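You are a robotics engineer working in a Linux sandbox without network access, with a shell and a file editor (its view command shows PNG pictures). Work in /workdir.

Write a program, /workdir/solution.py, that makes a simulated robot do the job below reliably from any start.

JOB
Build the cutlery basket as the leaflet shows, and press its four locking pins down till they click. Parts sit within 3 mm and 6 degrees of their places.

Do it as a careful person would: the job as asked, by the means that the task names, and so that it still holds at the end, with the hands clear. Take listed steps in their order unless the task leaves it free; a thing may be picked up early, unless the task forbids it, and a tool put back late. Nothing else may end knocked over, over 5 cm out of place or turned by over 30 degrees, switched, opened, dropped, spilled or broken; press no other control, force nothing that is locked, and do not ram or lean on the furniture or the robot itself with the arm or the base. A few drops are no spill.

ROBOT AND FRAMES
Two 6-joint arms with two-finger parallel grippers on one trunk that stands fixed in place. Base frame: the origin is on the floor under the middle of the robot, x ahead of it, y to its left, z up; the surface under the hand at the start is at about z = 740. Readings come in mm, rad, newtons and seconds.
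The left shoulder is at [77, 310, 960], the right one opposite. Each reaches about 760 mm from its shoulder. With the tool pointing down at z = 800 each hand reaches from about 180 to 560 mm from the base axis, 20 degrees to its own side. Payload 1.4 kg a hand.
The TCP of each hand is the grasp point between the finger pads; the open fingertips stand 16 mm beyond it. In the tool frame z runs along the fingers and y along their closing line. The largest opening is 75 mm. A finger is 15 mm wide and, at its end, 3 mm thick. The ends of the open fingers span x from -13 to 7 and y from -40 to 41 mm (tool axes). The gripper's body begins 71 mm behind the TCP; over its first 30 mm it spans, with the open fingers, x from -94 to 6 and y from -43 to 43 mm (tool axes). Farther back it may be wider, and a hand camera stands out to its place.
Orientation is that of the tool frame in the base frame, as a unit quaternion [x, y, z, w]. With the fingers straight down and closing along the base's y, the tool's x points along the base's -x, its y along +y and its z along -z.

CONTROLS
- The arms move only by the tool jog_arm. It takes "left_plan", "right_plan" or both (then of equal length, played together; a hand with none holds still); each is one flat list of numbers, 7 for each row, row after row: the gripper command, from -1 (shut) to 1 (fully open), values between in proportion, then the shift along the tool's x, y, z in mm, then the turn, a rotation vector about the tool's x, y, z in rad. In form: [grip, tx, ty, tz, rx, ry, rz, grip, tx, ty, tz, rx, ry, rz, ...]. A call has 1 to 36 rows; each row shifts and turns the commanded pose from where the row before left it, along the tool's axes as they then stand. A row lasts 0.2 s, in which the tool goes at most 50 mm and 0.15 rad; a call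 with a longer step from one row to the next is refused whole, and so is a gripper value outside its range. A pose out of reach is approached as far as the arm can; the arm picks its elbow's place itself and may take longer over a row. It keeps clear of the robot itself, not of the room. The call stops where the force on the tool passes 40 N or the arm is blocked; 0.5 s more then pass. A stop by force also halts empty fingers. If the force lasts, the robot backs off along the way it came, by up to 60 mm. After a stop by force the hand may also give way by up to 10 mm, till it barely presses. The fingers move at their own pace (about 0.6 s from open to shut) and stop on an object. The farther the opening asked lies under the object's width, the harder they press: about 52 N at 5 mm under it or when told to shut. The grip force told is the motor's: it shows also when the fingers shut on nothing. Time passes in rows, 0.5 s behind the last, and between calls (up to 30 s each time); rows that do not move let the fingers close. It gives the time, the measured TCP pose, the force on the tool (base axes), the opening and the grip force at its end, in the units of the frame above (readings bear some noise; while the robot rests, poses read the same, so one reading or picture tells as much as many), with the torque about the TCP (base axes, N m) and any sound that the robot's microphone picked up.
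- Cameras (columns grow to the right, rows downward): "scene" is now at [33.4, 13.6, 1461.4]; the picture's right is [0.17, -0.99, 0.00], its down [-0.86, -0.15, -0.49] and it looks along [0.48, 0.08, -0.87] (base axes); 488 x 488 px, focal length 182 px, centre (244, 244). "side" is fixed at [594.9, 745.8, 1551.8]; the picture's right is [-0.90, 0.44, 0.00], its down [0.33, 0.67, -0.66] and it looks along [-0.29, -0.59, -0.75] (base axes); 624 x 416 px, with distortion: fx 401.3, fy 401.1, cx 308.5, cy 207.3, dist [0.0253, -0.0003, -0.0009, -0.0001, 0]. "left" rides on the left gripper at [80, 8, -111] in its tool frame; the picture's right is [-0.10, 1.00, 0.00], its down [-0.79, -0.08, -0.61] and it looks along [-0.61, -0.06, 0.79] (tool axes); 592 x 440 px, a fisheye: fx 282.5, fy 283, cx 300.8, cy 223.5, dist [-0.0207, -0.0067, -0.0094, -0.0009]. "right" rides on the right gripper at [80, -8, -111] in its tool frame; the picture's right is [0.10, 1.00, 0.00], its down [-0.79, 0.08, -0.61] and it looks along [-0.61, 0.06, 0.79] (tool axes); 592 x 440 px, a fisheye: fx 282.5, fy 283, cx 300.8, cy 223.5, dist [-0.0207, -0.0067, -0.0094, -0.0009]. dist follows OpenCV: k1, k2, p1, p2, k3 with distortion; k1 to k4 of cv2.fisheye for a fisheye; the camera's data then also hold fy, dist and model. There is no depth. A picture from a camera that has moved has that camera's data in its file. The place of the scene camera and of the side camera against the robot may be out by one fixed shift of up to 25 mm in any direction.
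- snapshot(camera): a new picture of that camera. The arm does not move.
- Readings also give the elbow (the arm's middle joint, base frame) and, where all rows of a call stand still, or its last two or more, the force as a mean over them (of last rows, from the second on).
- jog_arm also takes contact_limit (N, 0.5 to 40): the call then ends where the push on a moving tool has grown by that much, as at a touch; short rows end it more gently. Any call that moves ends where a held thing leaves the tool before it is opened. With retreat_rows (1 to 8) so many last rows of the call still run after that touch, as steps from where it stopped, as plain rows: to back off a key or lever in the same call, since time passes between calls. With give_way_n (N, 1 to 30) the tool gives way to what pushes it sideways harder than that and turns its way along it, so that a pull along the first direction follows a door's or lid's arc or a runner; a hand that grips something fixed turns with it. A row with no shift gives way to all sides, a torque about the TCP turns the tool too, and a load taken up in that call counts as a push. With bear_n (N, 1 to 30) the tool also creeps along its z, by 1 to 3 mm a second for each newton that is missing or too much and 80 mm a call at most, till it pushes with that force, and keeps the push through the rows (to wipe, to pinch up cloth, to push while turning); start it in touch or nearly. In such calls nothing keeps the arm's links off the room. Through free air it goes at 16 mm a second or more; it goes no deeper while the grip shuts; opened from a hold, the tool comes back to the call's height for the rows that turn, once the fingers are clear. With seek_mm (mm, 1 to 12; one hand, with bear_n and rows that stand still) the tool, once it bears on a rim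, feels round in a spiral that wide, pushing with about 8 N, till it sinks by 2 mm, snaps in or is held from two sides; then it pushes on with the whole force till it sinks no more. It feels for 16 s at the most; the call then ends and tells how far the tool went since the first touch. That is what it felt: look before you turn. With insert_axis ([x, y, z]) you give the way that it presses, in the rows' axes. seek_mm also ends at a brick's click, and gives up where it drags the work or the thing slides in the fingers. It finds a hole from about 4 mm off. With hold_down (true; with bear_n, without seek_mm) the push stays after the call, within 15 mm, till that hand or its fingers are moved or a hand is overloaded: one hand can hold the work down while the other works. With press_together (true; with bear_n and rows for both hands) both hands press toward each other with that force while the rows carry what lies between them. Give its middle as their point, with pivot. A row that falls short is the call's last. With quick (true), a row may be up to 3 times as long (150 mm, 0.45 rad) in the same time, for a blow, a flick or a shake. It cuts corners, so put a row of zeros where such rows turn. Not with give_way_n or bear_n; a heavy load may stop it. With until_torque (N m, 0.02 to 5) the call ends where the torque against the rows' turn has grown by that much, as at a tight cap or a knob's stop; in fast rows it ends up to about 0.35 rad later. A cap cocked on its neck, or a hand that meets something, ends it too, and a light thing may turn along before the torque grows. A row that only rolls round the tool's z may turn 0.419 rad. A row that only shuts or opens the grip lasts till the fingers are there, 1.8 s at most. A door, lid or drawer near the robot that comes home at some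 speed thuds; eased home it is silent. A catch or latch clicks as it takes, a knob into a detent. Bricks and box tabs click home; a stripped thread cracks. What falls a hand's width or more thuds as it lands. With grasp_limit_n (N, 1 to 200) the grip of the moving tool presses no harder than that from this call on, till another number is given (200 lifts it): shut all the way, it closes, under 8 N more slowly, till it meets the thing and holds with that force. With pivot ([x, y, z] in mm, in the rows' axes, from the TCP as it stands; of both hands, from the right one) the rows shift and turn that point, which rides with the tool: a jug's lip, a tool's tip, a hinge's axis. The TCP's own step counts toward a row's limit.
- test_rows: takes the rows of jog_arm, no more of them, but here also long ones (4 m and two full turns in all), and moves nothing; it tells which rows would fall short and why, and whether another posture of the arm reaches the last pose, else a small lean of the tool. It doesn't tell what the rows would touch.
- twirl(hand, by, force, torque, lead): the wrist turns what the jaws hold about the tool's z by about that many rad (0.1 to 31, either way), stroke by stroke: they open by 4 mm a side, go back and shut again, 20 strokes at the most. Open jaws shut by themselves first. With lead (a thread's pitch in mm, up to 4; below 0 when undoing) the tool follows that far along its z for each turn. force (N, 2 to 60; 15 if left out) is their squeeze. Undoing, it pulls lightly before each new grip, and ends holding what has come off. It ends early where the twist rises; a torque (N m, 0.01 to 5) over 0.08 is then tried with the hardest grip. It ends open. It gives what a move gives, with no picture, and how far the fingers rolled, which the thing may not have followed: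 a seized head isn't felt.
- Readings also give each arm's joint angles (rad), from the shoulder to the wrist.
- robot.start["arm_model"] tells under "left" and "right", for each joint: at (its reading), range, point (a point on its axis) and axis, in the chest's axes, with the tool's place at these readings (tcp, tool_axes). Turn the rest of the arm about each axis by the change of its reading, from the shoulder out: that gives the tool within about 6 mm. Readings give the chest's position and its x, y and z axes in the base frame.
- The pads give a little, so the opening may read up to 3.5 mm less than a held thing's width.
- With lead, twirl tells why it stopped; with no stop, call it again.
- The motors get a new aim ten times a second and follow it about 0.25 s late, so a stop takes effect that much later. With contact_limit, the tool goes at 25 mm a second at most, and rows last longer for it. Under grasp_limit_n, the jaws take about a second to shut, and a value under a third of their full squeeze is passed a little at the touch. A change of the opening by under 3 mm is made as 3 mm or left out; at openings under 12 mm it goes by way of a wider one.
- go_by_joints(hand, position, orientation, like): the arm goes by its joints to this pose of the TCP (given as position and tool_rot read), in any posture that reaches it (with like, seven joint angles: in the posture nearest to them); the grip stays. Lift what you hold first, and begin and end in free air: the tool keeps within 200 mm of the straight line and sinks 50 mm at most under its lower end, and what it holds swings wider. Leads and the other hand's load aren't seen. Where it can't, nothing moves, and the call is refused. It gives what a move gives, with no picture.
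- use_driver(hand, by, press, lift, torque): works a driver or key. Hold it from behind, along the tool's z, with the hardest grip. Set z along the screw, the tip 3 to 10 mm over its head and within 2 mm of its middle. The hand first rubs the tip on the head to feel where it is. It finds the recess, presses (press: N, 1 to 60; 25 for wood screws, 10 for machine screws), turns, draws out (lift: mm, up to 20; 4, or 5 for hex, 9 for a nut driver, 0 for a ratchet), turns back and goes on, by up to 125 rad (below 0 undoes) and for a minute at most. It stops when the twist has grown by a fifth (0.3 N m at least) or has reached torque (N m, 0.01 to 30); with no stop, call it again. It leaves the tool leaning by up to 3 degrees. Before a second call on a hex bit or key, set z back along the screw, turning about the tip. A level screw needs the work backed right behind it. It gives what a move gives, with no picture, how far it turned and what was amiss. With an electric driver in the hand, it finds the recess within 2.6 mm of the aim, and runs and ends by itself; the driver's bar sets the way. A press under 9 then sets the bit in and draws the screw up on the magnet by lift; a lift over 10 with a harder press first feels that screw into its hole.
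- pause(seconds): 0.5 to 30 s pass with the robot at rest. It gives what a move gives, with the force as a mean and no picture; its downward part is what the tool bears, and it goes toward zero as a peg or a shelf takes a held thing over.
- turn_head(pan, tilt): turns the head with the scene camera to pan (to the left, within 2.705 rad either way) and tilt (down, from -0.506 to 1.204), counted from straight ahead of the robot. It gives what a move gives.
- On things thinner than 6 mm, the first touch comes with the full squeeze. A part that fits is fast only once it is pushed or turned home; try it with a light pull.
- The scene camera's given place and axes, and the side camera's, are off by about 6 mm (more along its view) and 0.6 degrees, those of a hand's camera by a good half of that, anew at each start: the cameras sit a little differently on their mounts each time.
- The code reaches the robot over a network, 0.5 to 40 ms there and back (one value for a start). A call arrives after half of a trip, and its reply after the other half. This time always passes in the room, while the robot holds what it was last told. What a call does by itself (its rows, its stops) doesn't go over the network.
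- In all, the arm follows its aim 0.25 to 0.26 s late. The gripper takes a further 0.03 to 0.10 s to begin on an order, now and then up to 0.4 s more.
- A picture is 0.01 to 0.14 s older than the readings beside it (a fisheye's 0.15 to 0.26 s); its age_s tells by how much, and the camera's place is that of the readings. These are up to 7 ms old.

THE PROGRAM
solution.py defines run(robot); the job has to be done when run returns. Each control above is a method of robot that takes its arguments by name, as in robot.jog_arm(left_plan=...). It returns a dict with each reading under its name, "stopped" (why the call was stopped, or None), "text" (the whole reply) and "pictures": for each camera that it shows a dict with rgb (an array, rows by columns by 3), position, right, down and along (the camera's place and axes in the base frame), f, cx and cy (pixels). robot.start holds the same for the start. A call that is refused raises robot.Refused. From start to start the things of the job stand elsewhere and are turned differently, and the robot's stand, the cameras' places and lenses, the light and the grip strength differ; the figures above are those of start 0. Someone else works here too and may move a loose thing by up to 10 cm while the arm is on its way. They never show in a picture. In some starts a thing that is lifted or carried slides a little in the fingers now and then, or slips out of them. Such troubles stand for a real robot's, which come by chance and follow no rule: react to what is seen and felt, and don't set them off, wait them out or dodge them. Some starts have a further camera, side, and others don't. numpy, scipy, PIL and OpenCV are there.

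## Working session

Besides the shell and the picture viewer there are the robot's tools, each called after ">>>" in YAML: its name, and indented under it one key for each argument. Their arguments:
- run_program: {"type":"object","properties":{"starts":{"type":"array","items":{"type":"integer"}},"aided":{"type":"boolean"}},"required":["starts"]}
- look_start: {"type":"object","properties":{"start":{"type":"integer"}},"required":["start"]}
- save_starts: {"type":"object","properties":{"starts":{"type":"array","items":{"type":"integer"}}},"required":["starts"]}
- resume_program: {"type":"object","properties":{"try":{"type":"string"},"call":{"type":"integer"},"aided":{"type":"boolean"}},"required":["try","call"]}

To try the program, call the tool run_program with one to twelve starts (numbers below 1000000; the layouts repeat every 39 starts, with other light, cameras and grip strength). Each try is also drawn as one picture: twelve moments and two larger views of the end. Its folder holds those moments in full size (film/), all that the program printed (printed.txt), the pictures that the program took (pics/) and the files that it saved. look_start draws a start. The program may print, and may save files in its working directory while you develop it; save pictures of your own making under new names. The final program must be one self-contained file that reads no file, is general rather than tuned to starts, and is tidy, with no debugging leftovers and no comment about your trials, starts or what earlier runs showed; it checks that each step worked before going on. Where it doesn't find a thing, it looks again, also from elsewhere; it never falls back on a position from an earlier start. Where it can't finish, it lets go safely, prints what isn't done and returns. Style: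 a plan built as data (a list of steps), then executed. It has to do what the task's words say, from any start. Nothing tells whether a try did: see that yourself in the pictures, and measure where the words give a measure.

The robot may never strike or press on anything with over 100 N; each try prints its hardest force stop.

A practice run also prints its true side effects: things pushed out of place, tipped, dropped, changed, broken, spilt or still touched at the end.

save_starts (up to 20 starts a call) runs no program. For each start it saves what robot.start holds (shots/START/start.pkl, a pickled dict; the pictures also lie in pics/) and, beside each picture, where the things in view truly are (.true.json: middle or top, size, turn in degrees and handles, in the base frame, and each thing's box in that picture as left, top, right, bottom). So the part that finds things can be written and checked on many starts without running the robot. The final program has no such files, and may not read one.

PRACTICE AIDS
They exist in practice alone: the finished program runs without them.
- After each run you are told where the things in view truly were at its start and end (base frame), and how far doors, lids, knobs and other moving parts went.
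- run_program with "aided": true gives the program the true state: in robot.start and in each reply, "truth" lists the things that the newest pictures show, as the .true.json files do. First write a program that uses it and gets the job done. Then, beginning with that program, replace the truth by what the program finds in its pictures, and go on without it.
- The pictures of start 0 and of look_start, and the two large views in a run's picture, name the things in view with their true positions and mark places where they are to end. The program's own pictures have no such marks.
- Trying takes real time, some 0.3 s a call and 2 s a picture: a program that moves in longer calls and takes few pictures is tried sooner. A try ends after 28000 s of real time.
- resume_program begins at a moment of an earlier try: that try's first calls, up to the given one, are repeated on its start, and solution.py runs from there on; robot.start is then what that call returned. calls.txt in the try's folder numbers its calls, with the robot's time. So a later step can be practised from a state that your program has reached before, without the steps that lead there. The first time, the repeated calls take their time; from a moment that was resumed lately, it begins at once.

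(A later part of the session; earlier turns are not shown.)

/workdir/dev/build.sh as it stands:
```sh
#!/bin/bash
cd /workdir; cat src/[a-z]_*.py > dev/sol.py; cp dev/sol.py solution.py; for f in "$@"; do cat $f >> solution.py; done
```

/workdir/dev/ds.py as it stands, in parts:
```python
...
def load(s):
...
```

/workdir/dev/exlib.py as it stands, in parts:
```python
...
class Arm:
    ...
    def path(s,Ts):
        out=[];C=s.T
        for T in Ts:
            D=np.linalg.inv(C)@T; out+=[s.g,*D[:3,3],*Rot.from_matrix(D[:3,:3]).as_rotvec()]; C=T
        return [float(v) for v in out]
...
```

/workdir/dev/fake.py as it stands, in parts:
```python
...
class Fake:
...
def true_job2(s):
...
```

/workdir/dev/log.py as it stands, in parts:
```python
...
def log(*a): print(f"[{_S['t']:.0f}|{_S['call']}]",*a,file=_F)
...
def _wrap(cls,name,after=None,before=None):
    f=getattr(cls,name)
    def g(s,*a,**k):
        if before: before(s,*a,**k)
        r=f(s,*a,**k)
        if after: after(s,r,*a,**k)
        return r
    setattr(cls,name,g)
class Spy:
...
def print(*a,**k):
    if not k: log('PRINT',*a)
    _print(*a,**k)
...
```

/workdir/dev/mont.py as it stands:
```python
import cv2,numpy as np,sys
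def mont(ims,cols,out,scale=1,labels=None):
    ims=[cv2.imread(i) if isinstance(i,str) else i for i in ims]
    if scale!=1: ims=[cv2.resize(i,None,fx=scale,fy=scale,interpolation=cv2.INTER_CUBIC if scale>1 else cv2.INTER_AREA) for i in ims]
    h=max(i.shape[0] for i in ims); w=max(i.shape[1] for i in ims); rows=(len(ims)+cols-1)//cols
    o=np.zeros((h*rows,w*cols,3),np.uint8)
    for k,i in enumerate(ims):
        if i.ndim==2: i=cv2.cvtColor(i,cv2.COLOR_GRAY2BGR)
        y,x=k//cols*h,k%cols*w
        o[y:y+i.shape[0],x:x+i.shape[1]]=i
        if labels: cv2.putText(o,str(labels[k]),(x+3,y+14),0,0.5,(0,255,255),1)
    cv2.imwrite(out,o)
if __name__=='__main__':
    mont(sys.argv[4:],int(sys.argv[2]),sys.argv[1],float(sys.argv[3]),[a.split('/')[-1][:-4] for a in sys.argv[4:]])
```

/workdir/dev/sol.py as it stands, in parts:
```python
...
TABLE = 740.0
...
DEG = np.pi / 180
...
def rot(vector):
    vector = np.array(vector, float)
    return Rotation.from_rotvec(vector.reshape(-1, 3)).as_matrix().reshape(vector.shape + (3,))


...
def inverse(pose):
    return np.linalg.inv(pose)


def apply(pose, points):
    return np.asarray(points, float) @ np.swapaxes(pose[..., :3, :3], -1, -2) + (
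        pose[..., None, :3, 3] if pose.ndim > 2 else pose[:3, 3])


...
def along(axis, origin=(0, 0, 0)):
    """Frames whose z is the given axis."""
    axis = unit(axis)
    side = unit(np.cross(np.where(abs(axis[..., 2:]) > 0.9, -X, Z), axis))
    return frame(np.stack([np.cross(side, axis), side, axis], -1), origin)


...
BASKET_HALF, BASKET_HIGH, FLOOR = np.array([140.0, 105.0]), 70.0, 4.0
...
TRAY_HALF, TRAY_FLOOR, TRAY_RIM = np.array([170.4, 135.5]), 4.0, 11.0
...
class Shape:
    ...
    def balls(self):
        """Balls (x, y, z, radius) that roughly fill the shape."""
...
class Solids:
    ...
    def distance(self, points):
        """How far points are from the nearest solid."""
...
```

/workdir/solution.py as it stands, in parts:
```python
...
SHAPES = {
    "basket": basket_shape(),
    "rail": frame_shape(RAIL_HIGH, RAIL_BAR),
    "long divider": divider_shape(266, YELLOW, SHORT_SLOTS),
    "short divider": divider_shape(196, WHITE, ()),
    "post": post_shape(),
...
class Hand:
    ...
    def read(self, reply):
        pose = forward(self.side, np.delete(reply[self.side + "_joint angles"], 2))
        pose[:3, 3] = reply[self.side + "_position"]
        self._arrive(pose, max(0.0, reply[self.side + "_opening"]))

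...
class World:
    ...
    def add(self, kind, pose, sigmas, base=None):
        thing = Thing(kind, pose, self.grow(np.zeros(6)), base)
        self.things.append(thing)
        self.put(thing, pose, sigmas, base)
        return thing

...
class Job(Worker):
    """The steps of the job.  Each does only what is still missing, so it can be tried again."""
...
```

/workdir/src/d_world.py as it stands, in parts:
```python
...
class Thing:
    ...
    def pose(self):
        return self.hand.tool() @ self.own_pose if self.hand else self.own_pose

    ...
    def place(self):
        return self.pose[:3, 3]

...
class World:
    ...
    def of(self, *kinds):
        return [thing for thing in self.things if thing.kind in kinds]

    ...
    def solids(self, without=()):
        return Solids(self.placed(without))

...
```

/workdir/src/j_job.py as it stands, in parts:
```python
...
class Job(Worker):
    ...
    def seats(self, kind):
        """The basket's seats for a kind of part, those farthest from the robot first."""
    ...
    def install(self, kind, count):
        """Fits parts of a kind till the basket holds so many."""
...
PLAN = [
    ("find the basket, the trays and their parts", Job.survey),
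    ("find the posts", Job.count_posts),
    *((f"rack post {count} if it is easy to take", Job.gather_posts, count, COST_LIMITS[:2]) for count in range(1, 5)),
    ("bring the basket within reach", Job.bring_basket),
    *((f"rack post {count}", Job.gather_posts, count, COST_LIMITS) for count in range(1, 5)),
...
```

```bash
cd /workdir && cat src/g_plan.py src/b_models.py
```

```text
# ---------------------------------------------------------------- planning

DOWN = turned(np.pi * Y)
LEAST_MARGIN = 0.07
SIGHT = unit([-0.22, 0, 0.97])


def arm_balls(arm, joints, opening, cargo=()):
    """Centres and radii of balls that cover the gripper, the wrist and the things given with their poses in the tool."""
    balls = np.vstack([gripper_balls(arm.side, opening)] + [
        np.column_stack([apply(pose, shape.balls()[:, :3]), shape.balls()[:, 3]]) for shape, pose in cargo])
    _, points, hinges = chain(arm.side, joints)
    elbow, wrist, centre = (points[..., i, :] for i in (2, 3, 4))
    links = [centre + 65 * arm.outward * hinges[..., 4, :], *(wrist + share * (elbow - wrist) for share in (0, 0.3, 0.6, 0.9))]
    return np.concatenate([apply(arm.tool_at(joints), balls[:, :3]), np.stack(links, -2)], -2), np.append(balls[:, 3], [50] * 5)


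def clearance(arm, joints, opening, solids, cargo=()):
    """The least gap between the arm and the table, the solids or its own upper arm, for each posture."""
    centres, radii = arm_balls(arm, joints, opening, cargo)
    points = chain(arm.side, joints)[1]
    offsets, upper = centres[..., :-4, :] - points[..., 1:2, :], unit(points[..., 2:3, :] - points[..., 1:2, :])
    own = norm(offsets - np.clip(dot(offsets, upper), 0, UPPER_ARM)[..., None] * upper) - 45 - radii[:-4]
    return np.minimum((np.minimum(solids.distance(centres), centres[..., 2] - TABLE) - radii).min(-1), own.min(-1))


def awkwardness(joints, margin):
    """The cost of a posture: near the joints' ends and with the wrist bent far, the arm works less well."""
    cost = 0.25 / np.maximum(margin, 0.01) + 0.15 * joints[..., 5] ** 2 + 0.8 * (joints[..., 4] - np.pi / 2) ** 2
    return np.where(margin > 0.03, cost, np.inf)


def cheapest(costs, extra_cost, most=400, batch=20):
    """The index with the least sum of a known cost and one that is dear to work out, and that sum."""
    order = np.argsort(costs, axis=None)[:most]
    best, least = None, np.inf
    for first in range(0, len(order), batch):
        some = order[first:first + batch]
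        some = some[costs.flat[some] < least]
        if not len(some):
            break
        sums = costs.flat[some] + extra_cost(np.unravel_index(some, costs.shape))
        if sums.min() < least:
            best, least = np.unravel_index(some[sums.argmin()], costs.shape), sums.min()
    return best, least


def way_to(arm, goal, solids, cargo=(), room=18.0):
    """Joint angles that lead to those of the goal and keep clear of everything."""
    def escapes(joints):
        pose = forward(arm.side, joints)
        inward = unit((sided(arm.side, at(*SHOULDER)) - pose)[:3, 3] * [1, 1, 0])
        poses = [frame(rot(pitch * np.cross(Z, inward)) @ pose[:3, :3], pose[:3, 3] + up * Z + back * inward)
                 for up, back, pitch in combos((0, 45, 100, 170), (-50, 0, 70, 150), (0, 0.4))]
        options, margins = solve_joints(arm.side, np.array(poses))
        return np.vstack([joints, options[margins > 0.04]])

    def length(a, b):
        return norm((a - b) * [400, 400, 300, 200, 200, 100])

    ends = np.array([arm.joints, goal])
    gaps = clearance(arm, ends, arm.gap, solids, cargo)

    def shortfall(a, b):
        path = np.linspace(a, b, 2 + int(length(a, b) / 22))
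        places = forward(arm.side, path)[:, None, :3, 3]
        needed = np.minimum(room, (gaps - 3 + 0.12 * norm(places - forward(arm.side, ends)[:, :3, 3])).min(1))
        return max(0.0, (needed - clearance(arm, path, arm.gap, solids, cargo)).max())

    firsts, lasts = escapes(arm.joints), escapes(goal)
    lengths = length(arm.joints, firsts)[:, None] + length(firsts[:, None], lasts) + length(lasts, goal)
    known, best = {}, (np.inf, None)
    for i, j in zip(*np.unravel_index(np.argsort(lengths, axis=None), lengths.shape)):
        legs = (((i, None), arm.joints, firsts[i]), ((None, j), lasts[j], goal), ((i, j), firsts[i], lasts[j]))
        worst = 0.0
        for key, a, b in legs:
            if worst < best[0] and len(known) < 260:
                known[key] = known[key] if key in known else shortfall(a, b)
            worst = max(worst, known.get(key, np.inf))
        if worst < best[0]:
            best = worst, np.vstack([np.linspace(a, b, 12)[1:] for _, a, b in (legs[0], legs[2], legs[1])])
        if worst == 0:
            break
    if best[0] > 0.6 * room:
        raise Trouble(f"the {arm.side} arm finds no free way")
    return best[1]


def vantage(arm, target, solids, cargo, distance, steepness=90 * DEG, keep_off=None, wish=None):
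    """Joint angles at which the hand's camera looks at a place from about this far and this steeply."""
    tilts, headings, rolls, spans = combos(np.arange(0, 76, 12) * DEG, np.arange(0, 360, 24) * DEG,
                                           np.arange(0, 360, 30) * DEG, np.array([0.85, 1, 1.2, 1.5, 1.9]) * distance).T
    axes = rot(tilts[:, None] * np.stack([np.cos(headings), np.sin(headings), 0 * tilts], -1)) @ rot(rolls[:, None] * Z) @ DOWN[:3, :3]
    sights = axes @ SIGHT
    eyes = target - spans[:, None] * sights
    poses = frame(axes, eyes - axes @ arm.mount[:3, 3])
    joints, margins = solve_joints(arm.side, poses)
    costs = (awkwardness(joints, margins) + 6 * np.log(spans / distance) ** 2 + 6 * (np.arcsin(-sights[:, 2]) - steepness) ** 2
             + 0.3 * norm(joints - arm.joints) + (wish(sights) if wish else 0))

    def extra_cost(index):
        joints, margin = arm.joints_for(poses[index])
        gap = clearance(arm, joints, arm.gap, solids, cargo)
        if keep_off:
            gap = np.minimum(gap, clearance(arm, joints, arm.gap, keep_off) - 15)
        hidden = [solids.hide(eye, (target + 0.25 * (eye - target))[None])[0] for eye in eyes[index]]
        return np.where((margin > LEAST_MARGIN) & (gap > 28), 3.0 * np.array(hidden), np.inf)

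    best, _ = cheapest(costs, extra_cost, 1200)
    return None if best is None else arm.joints_for(poses[best])[0]


# ---------------------------------------------------------------- the things' shapes

BLUE, YELLOW, RED, WHITE, GREY, STEEL, DARK = range(7)

BASKET_HALF, BASKET_HIGH, FLOOR = np.array([140.0, 105.0]), 70.0, 4.0
WALL, RIBBED_WALL = 6.0, 8.7
CORNERS = combos((-126, 126), (-91, 91))
LONG_SLOTS, SHORT_SLOTS = (-33.2, 33.2), (-67.25, 0.0, 67.25)
DIVIDER_HIGH, DIVIDER_THICK = 76.0, 4.0
RAIL_HIGH, RAIL_BAR = 14.0, 15.5
POST_LONG, POST_RADIUS, SPIGOT_RADIUS, BORE_RADIUS = 71.0, 11.4, 7.5, 4.0
SPIGOT = 12.5
SHOULDER_AT = POST_LONG / 2 - SPIGOT
PIN_LONG, PIN_RADIUS, HEAD_RADIUS, HEAD_HIGH = 98.0, 3.5, 11.8, 15.5
TRAY_HALF, TRAY_FLOOR, TRAY_RIM = np.array([170.4, 135.5]), 4.0, 11.0
RACK_HALF, RACK_HOLES = 93.7, (-75.0, -25.0, 25.0, 75.0)
POST_RACK_Y, POST_RACK_HIGH, PIN_RACK_Y, PIN_RACK_HIGH = 27.5, 21.0, -27.0, 44.0
CLIP_ROWS = (-90.0, -45.0, 0.0, 45.0, 90.0)
LEAFLET_WIDE, LEAFLET_HIGH, LEAFLET_LEAN = 420.0, 297.0, 30 * DEG


class Shape:
    """Boxes and upright cylinders that fill a thing, and points on its edges.

    An edge point holds its place, its tangent, the normals of the two faces that meet
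    there, its colour, and whether it also shows where it is no outline (the first face
    is then the brighter one)."""

    def __init__(self, colour):
        self.colour = colour
        self.solids = np.zeros((0, 8))
        self.edges = np.zeros((0, 14))
        self.barrels = []

    def solid(self, low, high, round_=False, colour=None):
        low, high = np.minimum(low, high), np.maximum(low, high)
        row = [*(low + high) / 2, *(high - low) / 2, round_, self.colour if colour is None else colour]
        self.solids = np.vstack([self.solids, row])

    def _add(self, places, tangents, first, second, colour, crease):
        columns = np.broadcast_arrays(places, tangents, first, second)
        tags = np.tile([self.colour if colour is None else colour, crease], (len(places), 1))
        self.edges = np.vstack([self.edges, np.hstack([*columns, tags])])

    def line(self, a, b, first, second, step=5.0, colour=None, crease=False):
        a, b = np.array(a, float), np.array(b, float)
        count = max(1, round(norm(b - a) / step))
        shares = (np.arange(count) + 0.5)[:, None] / count
        self._add(a + shares * (b - a), unit(b - a), first, second, colour, crease)

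    def ring(self, centre, radius, first=Z, hole=False, count=16, colour=None, crease=False):
        angles = np.arange(count) * 2 * np.pi / count
        out = np.stack([np.cos(angles), np.sin(angles), 0 * angles], -1)
        self._add(centre + radius * out, np.cross(Z, out), first, -out if hole else out, colour, crease)

    def oblong(self, centre, half, first=Z, hole=False, cut=(5, 5), **look):
        for sign, (out, run, k) in itertools.product((-1, 1), ((X, Y, 0), (Y, X, 1))):
            middle, reach = centre + sign * half[k] * out, (half[1 - k] - cut[k]) * run
            self.line(middle - reach, middle + reach, first, out * (-sign if hole else sign), **look)

    def barrel(self, low, high, radius, xy=(0, 0), colour=None, step=4.0, fill=True):
        colour = self.colour if colour is None else colour
        count = max(1, round((high - low - 2) / step))
        heights = low + 1 + (np.arange(count) + 0.5) / count * (high - low - 2)
        self.barrels += [(*xy, z, radius, colour) for z in heights]
        if fill:
            self.solid((xy[0] - radius, xy[1] - radius, low), (xy[0] + radius, xy[1] + radius, high), True, colour)

    def balls(self):
        """Balls (x, y, z, radius) that roughly fill the shape."""
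        balls = []
        for row in self.solids:
            radius = row[3:6].min()
            spans = [np.linspace(-half, half, 1 + int(np.ceil(half / 11))) for half in row[3:6] - radius]
            balls += [(*place, radius) for place in row[:3] + combos(*spans)]
        return np.array(balls)

    def outline(self, eye):
        """The edge points that show from a place, each with the way out of its face."""
        place, tangent, first, second = (self.edges[:, i:i + 3] for i in (0, 3, 6, 9))
        sight = unit(eye - place)
        a, b = dot(first, sight), dot(second, sight)
        crease = self.edges[:, 13] > 0
        shows = np.where(crease, a > 0.12, (a * b < 0) | ((np.minimum(a, b) < 0.03) & (np.maximum(a, b) > 0)))
        out = np.where((a > b)[:, None] | crease[:, None], second, first)
        rows = np.hstack([place, tangent, out, self.edges[:, 12:13], (crease & (b > 0))[:, None]])[shows]
        if self.barrels:
            barrels = np.array(self.barrels)
            away = (eye - barrels[:, :3]) * [1, 1, 0]
            cos = np.minimum(barrels[:, 3] / (norm(away) + 1e-9), 1)[:, None]
            for sign in (-1, 1):
                out = cos * unit(away) + sign * np.sqrt(1 - cos ** 2) * np.cross(Z, unit(away))
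                sides = np.hstack([barrels[:, :3] + barrels[:, 3:4] * out, Z + 0 * out, out, barrels[:, 4:], 0 * cos])
                rows = np.vstack([rows, sides[cos[:, 0] < 0.9]])
        return rows


def frame_shape(high, wall):
    """What basket and rail share: four walls, and corner blocks with a hole in each."""
    shape = Shape(BLUE)
    x, y = BASKET_HALF
    for sign in (-1, 1):
        shape.solid((-112, sign * (y - wall), 0), (112, sign * y, high))
        shape.solid((sign * (x - wall), -77, 0), (sign * x, 77, high))
    shape.oblong(high * Z, BASKET_HALF, crease=True)
    shape.oblong(high * Z, BASKET_HALF - wall, hole=True, cut=(30 - wall, 30 - wall), crease=True)
    for corner in CORNERS:
        sx, sy = np.sign(corner)
        shape.solid((*corner - 14, 0), (*corner + 14, high))
        shape.ring((*corner, high), 7.45, hole=True, crease=True)
        shape.line((sx * 112, sy * 81, high), (sx * 112, sy * (y - wall - 1), high), Z, -sx * X, 4, crease=True)
        shape.line((sx * 116, sy * 77, high), (sx * (x - wall - 1), sy * 77, high), Z, -sy * Y, 4, crease=True)
    return shape


def basket_shape():
    shape = frame_shape(BASKET_HIGH, WALL)
    shape.solid((*-BASKET_HALF, 0), (*BASKET_HALF, FLOOR))
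    shape.oblong(0.7 * Z, BASKET_HALF - 0.5, -Z, step=10)
    for corner in CORNERS:
        shape.barrel(0, BASKET_HIGH, 5, np.sign(corner) * (BASKET_HALF - 5), step=6, fill=False)
    return shape


def divider_shape(length, colour, notches):
    shape = Shape(colour)
    half, thick = length / 2, DIVIDER_THICK / 2
    shape.solid((-half, -thick, 0), (half, thick, DIVIDER_HIGH))
    ends = [-half, *(x + side * 5 for x in notches for side in (-1, 1)), half]
    for sign in (-1, 1):
        for a, b in zip(ends[::2], ends[1::2]):
            shape.line((a + 2, sign * thick, DIVIDER_HIGH), (b - 2, sign * thick, DIVIDER_HIGH), Z, sign * Y, 6)
        shape.line((-half + 4, sign * thick, 0), (half - 4, sign * thick, 0), -Z, sign * Y, 10)
        for end in (-1, 1):
            shape.line((end * half, sign * thick, 4), (end * half, sign * thick, DIVIDER_HIGH - 2), end * X, sign * Y, 4)
        shape.line((sign * half, -1.2, DIVIDER_HIGH), (sign * half, 1.2, DIVIDER_HIGH), Z, sign * X, 0.6)
    return shape


def post_shape():
    """The origin is at the middle."""
    shape = Shape(GREY)
    end = POST_LONG / 2
    shape.barrel(-SHOULDER_AT, SHOULDER_AT, POST_RADIUS, step=3)
    shape.solid((-SPIGOT_RADIUS, -SPIGOT_RADIUS, 1 - end), (SPIGOT_RADIUS, SPIGOT_RADIUS, end - 1), True)
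    for sign in (-1, 1):
        shape.barrel(*sorted((sign * SHOULDER_AT, sign * (end - 2))), SPIGOT_RADIUS, step=2.5, fill=False)
        shape.ring(sign * SHOULDER_AT * Z, POST_RADIUS, sign * Z, count=20)
        shape.ring(sign * (end - 1) * Z, SPIGOT_RADIUS - 0.6, sign * Z)
        shape.ring(sign * end * Z, BORE_RADIUS, sign * Z, hole=True, count=12, crease=True)
    return shape


def pin_shape():
    """The origin is at the tip."""
    shape = Shape(RED)
    neck = PIN_LONG - HEAD_HIGH
    shape.barrel(2, neck, PIN_RADIUS, colour=STEEL, step=3)
    shape.barrel(neck, PIN_LONG - 2, HEAD_RADIUS, step=2.5)
    shape.ring(neck * Z, HEAD_RADIUS, -Z, count=28)
    shape.ring((PIN_LONG - 2) * Z, HEAD_RADIUS, count=28)
    shape.ring(0.7 * Z, PIN_RADIUS - 0.7, -Z, count=12, colour=STEEL)
    return shape


def tray_shape(racks):
    shape = Shape(DARK)
    x, y = TRAY_HALF
    shape.solid((-x, -y, 0), (x, y, TRAY_FLOOR))
    for sign in (-1, 1):
        shape.solid((-x, sign * (y - 4), 0), (x, sign * y, TRAY_RIM))
        shape.solid((sign * (x - 4), -y, 0), (sign * x, y, TRAY_RIM))
    shape.oblong(TRAY_RIM * Z, TRAY_HALF, cut=(20, 20), step=12)
    for y, half, high, hole in racks:
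        shape.solid((-RACK_HALF, y - half, 0), (RACK_HALF, y + half, high), colour=WHITE)
        shape.oblong(np.array([0, y, high]), (RACK_HALF, half), colour=WHITE, crease=True)
        for x in RACK_HOLES:
            shape.ring((x, y, high), hole, hole=True, count=12, colour=WHITE, crease=True)
    return shape


def leaflet_shape():
    """The origin is at the middle of the lower edge; z runs up the sheet, x into it."""
    shape = Shape(WHITE)
    half = LEAFLET_WIDE / 2
    shape.solid((0, -half, 0), (30, half, LEAFLET_HIGH))
    for z, out in ((0, -Z), (LEAFLET_HIGH, Z)):
        shape.line((0, -half, z), (0, half, z), -X, out, 8, crease=True)
    for sign in (-1, 1):
        shape.line((0, sign * half, 0), (0, sign * half, LEAFLET_HIGH), -X, sign * Y, 8, crease=True)
    return shape


SHAPES = {
    "basket": basket_shape(),
    "rail": frame_shape(RAIL_HIGH, RAIL_BAR),
    "long divider": divider_shape(266, YELLOW, SHORT_SLOTS),
    "short divider": divider_shape(196, WHITE, ()),
    "post": post_shape(),
    "pin": pin_shape(),
    "rail tray": tray_shape([(POST_RACK_Y, 18.3, POST_RACK_HIGH, 8.4), (PIN_RACK_Y, 15.6, PIN_RACK_HIGH, 4.9)]),
    "divider tray": tray_shape([]),
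    "leaflet": leaflet_shape(),
}

# The right hand's fingers in tool axes, y counting outward from the pad: the back's outline, and the pad's far edge.
FINGER_BACKS = {-1: [(6.4, 0, 14.2), (7.8, 2.1, 12), (7.7, 5.05, -4.7), (8, 6.7, -14.6), (7.5, 22.3, -51.4), (5.3, 23.95, -62)],
                1: [(5.8, 0, 15.3), (8.1, 1.2, 11.35), (8, 4.35, -6.2), (8.2, 5.85, -15), (8.2, 22.7, -55.5), (8, 22.9, -62.4)]}
FINGER_PADS = {-1: [(-17.3, 0.5, 4.4), (-37, 1.5, -20.5)], 1: [(-17.6, 0.4, 4.4), (-44, 1.3, -30)]}


def finger_lines(side, opening):
    for sign in (-1, 1):
        way = sign if side == "right" else -sign
        yield way, *(np.array(line[sign]) * [1, way, 1] + way * opening / 2 * Y for line in (FINGER_BACKS, FINGER_PADS))


def fingers_shape(side, opening):
    shape = Shape(DARK)
    to_camera = unit(X - Z)
    for way, back, pad in finger_lines(side, opening):
        shape.line(back[0], back[1], to_camera, Z, 1.0, crease=True)
        for a, b in zip(back[1:], back[2:]):
            shape.line(a, b, to_camera, way * Y, 2.5, crease=True)
        if opening > 18:
            shape.line(*pad, to_camera, -way * Y, 3.0, crease=True)
    return shape


def rod_shape(radius, low, high):
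    shape = Shape(DARK)
    shape.barrel(low, high, radius)
    return shape


def stand_shape():
    """The plate that carries both arms, their feet, and the head's mast with room to spare."""
    shape = Shape(DARK)
    shape.solid((-60, -450, 838), (195, 450, 896))
    for y in (-300, 300):
        shape.barrel(896, 1000, 50, (SHOULDER[0], y))
    shape.barrel(896, 1600, 75, (-35, 0))
    return shape


# A finger in slices along the tool's z: the slice's place, its far edge and its thickness.
FINGER_SLICES = ((13.8, -11, 3.6), (5, -22, 6), (-5, -35, 9), (-16, -50, 12.5), (-29, -68, 17), (-44, -86, 21), (-60, -97, 24))
STAND, UPPER_ARM_ROD, FOREARM_ROD, WRIST_MOTOR = stand_shape(), rod_shape(42, 0, 300), rod_shape(52, -40, 260), rod_shape(38, -30, 98)


def gripper_shape(side, opening):
    shape = Shape(DARK)
    for (z, far, thick), way in itertools.product(FINGER_SLICES, (-1, 1)):
        shape.solid((far, way * opening / 2, min(z + 7, 16)), (8, way * (opening / 2 + thick), z - 7))
    shape.solid((-94, -48, -101), (8, 48, -64))
    shape.barrel(-280, -101, 33, (-TCP_OFFSET, 0))
    y = 9 if side == "left" else -9
    shape.solid((-20, y - 9, -138), (75, y + 9, -118))
    shape.solid((70, y - 15, -140), (107, y + 15, -103))
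    return shape


def gripper_balls(side, opening):
    """Balls that cover the fingers closely and the rest with some room to spare."""
    fingers = [(x, way * (opening + thick) / 2, z, thick / 2 + 0.4) for z, far, thick in FINGER_SLICES for way in (-1, 1)
               for x in np.linspace(far + thick / 2, 7.5 - thick / 2, 6)]
    camera = 9 if side == "left" else -9
    body = [(x, y, -80, 14) for x, y in combos(np.linspace(-86, -2, 5), np.linspace(-36, 36, 4))]
    body += [(x, y, -98, 22) for x, y in combos((-76, -12), (-26, 0, 26))]
    body += [(-TCP_OFFSET, 0, z, 42) for z in (-120, -170)] + [(x, camera, -128, 20) for x in (10, 35, 60)]
    horns = [(-91, way * (opening / 2 + y), -53, 4) for way in (-1, 1) for y in (3, 12, 21)]
    return np.array(fingers + horns + body + [(88, camera, -121, 28)])
```

```bash
cd /workdir/dev && cat > t24.py <<'EOF'
from ds import *
from fake import *
rng=np.random.default_rng(int(sys.argv[1]))
for s in map(int,sys.argv[2:]):
    J=true_job2(s); out=[]; w=J.world
    def take(e): J.errand=e; out.append(f"{e.arm.side[0]}{'S' if e.width<10 else 'H'}{'' if e.seat.depth else ('>flat' if e.seat.base is None else '>lean')}:{e.cost:.0f}")
    def deliver(seat): J.errand.thing.own_pose=seat.pose
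    J.take=take; J.deliver=deliver
    for text,step,*a in PLAN[2:-10]: step(J,*a)
    pins=w.of('pin'); pin=pins[0]; seats=J.seats('pin')
    for p,se in zip(pins[1:],seats): p.own_pose=se.pose
    home=pin.pose.copy(); print('layout',s,'basket',J.basket.place.round(),'rack',home[:3,3].round())
    for k in range(9):
        sol=w.solids([*J.arms,pin])
        while True:
            u=rng.uniform(0,1); c=home[:3,3]*(1-u)+J.basket.place*u+rng.normal(size=3)*50; c[2]=TABLE+3.5
            if abs(apply(inverse(J.rail_tray.pose),c)[:2]).__lt__(TRAY_HALF).all(): c[2]+=4
            if abs(apply(inverse(J.basket.pose),c)[:2]).__lt__(BASKET_HALF).all(): continue
            az=rng.uniform(0,2*np.pi); ok=None
            for tilt in np.arange(84.7,15,-1):
                P=along(rot(Z*az)@rot(Y*tilt*DEG)@Z,c); b=pin.shape.balls()
                if (sol.distance(apply(P,b[:,:3]))-b[:,3]).min()>-1.0: ok=P; break
            if ok is not None and (tilt<80 or rng.uniform()<.5): break
        pin.own_pose=ok; pin.base=None; out.clear(); t0=time.time()
        try: J.install('pin',4)
        except Trouble as e: out.append('FAIL')
        print('  ',c[:2].round(),'b',apply(inverse(J.basket.pose),c)[:2].round(),'az',round(az/DEG),'tilt',round(tilt),*out,f'{time.time()-t0:.0f}s',flush=True)
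EOF
export OPENBLAS_NUM_THREADS=1; (timeout 560 python3 t24.py 1 0 22 > /tmp/a.txt 2>&1 & timeout 560 python3 t24.py 2 26 1 > /tmp/b.txt 2>&1; wait; cat /tmp/a.txt /tmp/b.txt | cut -c1-200)
```

```text
layout 0 basket [380.  21. 740.] rack [ 360. -267.  748.]
   [ 411. -103.] b [  31. -124.] az 112 tilt 17 lH:3 1s
   [ 334. -120.] b [ -46. -141.] az 163 tilt 80 rS>lean:14 rH:4 5s
   [ 430. -136.] b [  50. -157.] az 261 tilt 74 rH:8 0s
   [ 350. -100.] b [ -30. -121.] az 42 tilt 19 rH:4 0s
   [ 354. -128.] b [ -26. -149.] az 259 tilt 74 rH:6 0s
   [ 356. -147.] b [ -24. -168.] az 238 tilt 85 rH:9 0s
   [ 296. -141.] b [ -84. -162.] az 312 tilt 74 rH:12 0s
   [ 288. -123.] b [ -92. -144.] az 26 tilt 43 lH:19 4s
   [ 356. -150.] b [ -24. -171.] az 135 tilt 61 rS>lean:11 rH:4 3s
layout 22 basket [350.  -6. 740.] rack [ 360. -417.  748.]
   [ 379. -296.] b [-290.  -29.] az 302 tilt 74 rH:19 2s
   [229. -88.] b [-82. 121.] az 40 tilt 16 lH:7 1s
   [ 338. -219.] b [-213.   12.] az 28 tilt 85 rS>lean:22 rH:3 4s
   [ 360. -178.] b [-172.  -10.] az 250 tilt 78 rH:7 0s
   [ 355. -252.] b [-246.   -5.] az 350 tilt 30 rH:2 0s
   [ 298. -268.] b [-262.   52.] az 326 tilt 85 rS>lean:14 rH:3 3s
   [ 501. -248.] b [-242. -151.] az 290 tilt 46 rH:3 0s
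   [ 221. -262.] b [-256.  129.] az 202 tilt 85 FAIL 4s
   [ 340. -170.] b [-164.   10.] az 12 tilt 41 rS>lean:15 rH:3 4s
layout 26 basket [470.  14. 740.] rack [ 460. -317.  748.]
   [ 501. -241.] b [-255.  -31.] az 202 tilt 27 rH:3 0s
   [ 473. -186.] b [-200.   -3.] az 115 tilt 38 rS>lean:12 rH:4 3s
   [ 531. -238.] b [-252.  -61.] az 253 tilt 48 rH:4 0s
   [588.  19.] b [   5. -118.] az 71 tilt 85 FAIL 2s
   [ 447. -338.] b [-352.   23.] az 5 tilt 47 rH:4 0s
   [ 483. -177.] b [-191.  -13.] az 75 tilt 35 rS>lean:12 rH:4 2s
   [ 417. -148.] b [-162.   53.] az 286 tilt 47 rH:3 0s
   [ 412. -216.] b [-230.   58.] az 92 tilt 66 rS>lean:12 rH:4 2s
   [ 448. -181.] b [-195.   22.] az 31 tilt 73 rS>lean:14 rH:4 2s
layout 1 basket [395. -43. 740.] rack [ 360. -367.  748.]
   [ 352. -214.] b [ -43. -171.] az 321 tilt 85 rS>lean:16 rH:4 2s
   [ 384. -247.] b [ -11. -204.] az 252 tilt 74 rH:10 0s
   [ 468. -265.] b [  73. -222.] az 169 tilt 85 rH:9 0s
   [ 338. -259.] b [ -57. -216.] az 221 tilt 81 rS>lean:11 rH:4 2s
   [ 373. -293.] b [ -22. -250.] az 61 tilt 82 rS>lean:15 rH:4 2s
   [ 435. -159.] b [  40. -116.] az 356 tilt 85 rH>lean:32 rH:4 2s
   [ 303. -375.] b [ -92. -332.] az 93 tilt 85 rH>lean:12 rH:4 2s
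   [ 324. -371.] b [ -71. -328.] az 100 tilt 85 rH>lean:12 rH:4 2s
   [ 401. -339.] b [   6. -296.] az 116 tilt 48 rH:3 0s
```

```bash
cd /workdir && cat >> dev/log.py <<'EOF'
class _Pk(pickle.Pickler):
    def persistent_id(s,o):
        if isinstance(o,type) and globals().get(o.__name__) is o: return 'c:'+o.__name__
        if type(o) in (Spy,View): return 'n:'
        if type(o) is dict and 'pictures' in o: return 'n:'
        if type(o) is Shape:
            for k,v in SHAPES.items():
                if o is v: return 's:'+k
def _dump(s):
    try:
        _S['dumps']=_S.get('dumps',0)+1; _Pk(open(f"job{_S['call']}.pkl",'wb')).dump(s)
    except Exception as e: log('nodump',repr(e))
_wrap(Job,'recover',None,_dump)
EOF
cat > dev/unp.py <<'EOF'
import pickle,sol
class U(pickle.Unpickler):
    def persistent_load(s,p): return getattr(sol,p[2:]) if p[0]=='c' else sol.SHAPES[p[2:]] if p[0]=='s' else None
def unp(f): return U(open(f,'rb')).load()
EOF
dev/build.sh dev/log.py && cd /tmp && python3 - <<'EOF'
import sys; sys.path.insert(0,'/workdir'); sys.path.insert(0,'/workdir/dev')
import solution as S, fake, pickle
f=fake.Fake(0); J=S.Job(S.Spy(f)); J.world.add('pin',S.np.eye(4),S.np.ones(6)); S._dump(J)
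from unp import unp
print(unp('job0.pkl').world.things[0].shape is fake.SHAPES['pin']); print(open('log.txt').read())
EOF
```

```text
True
```

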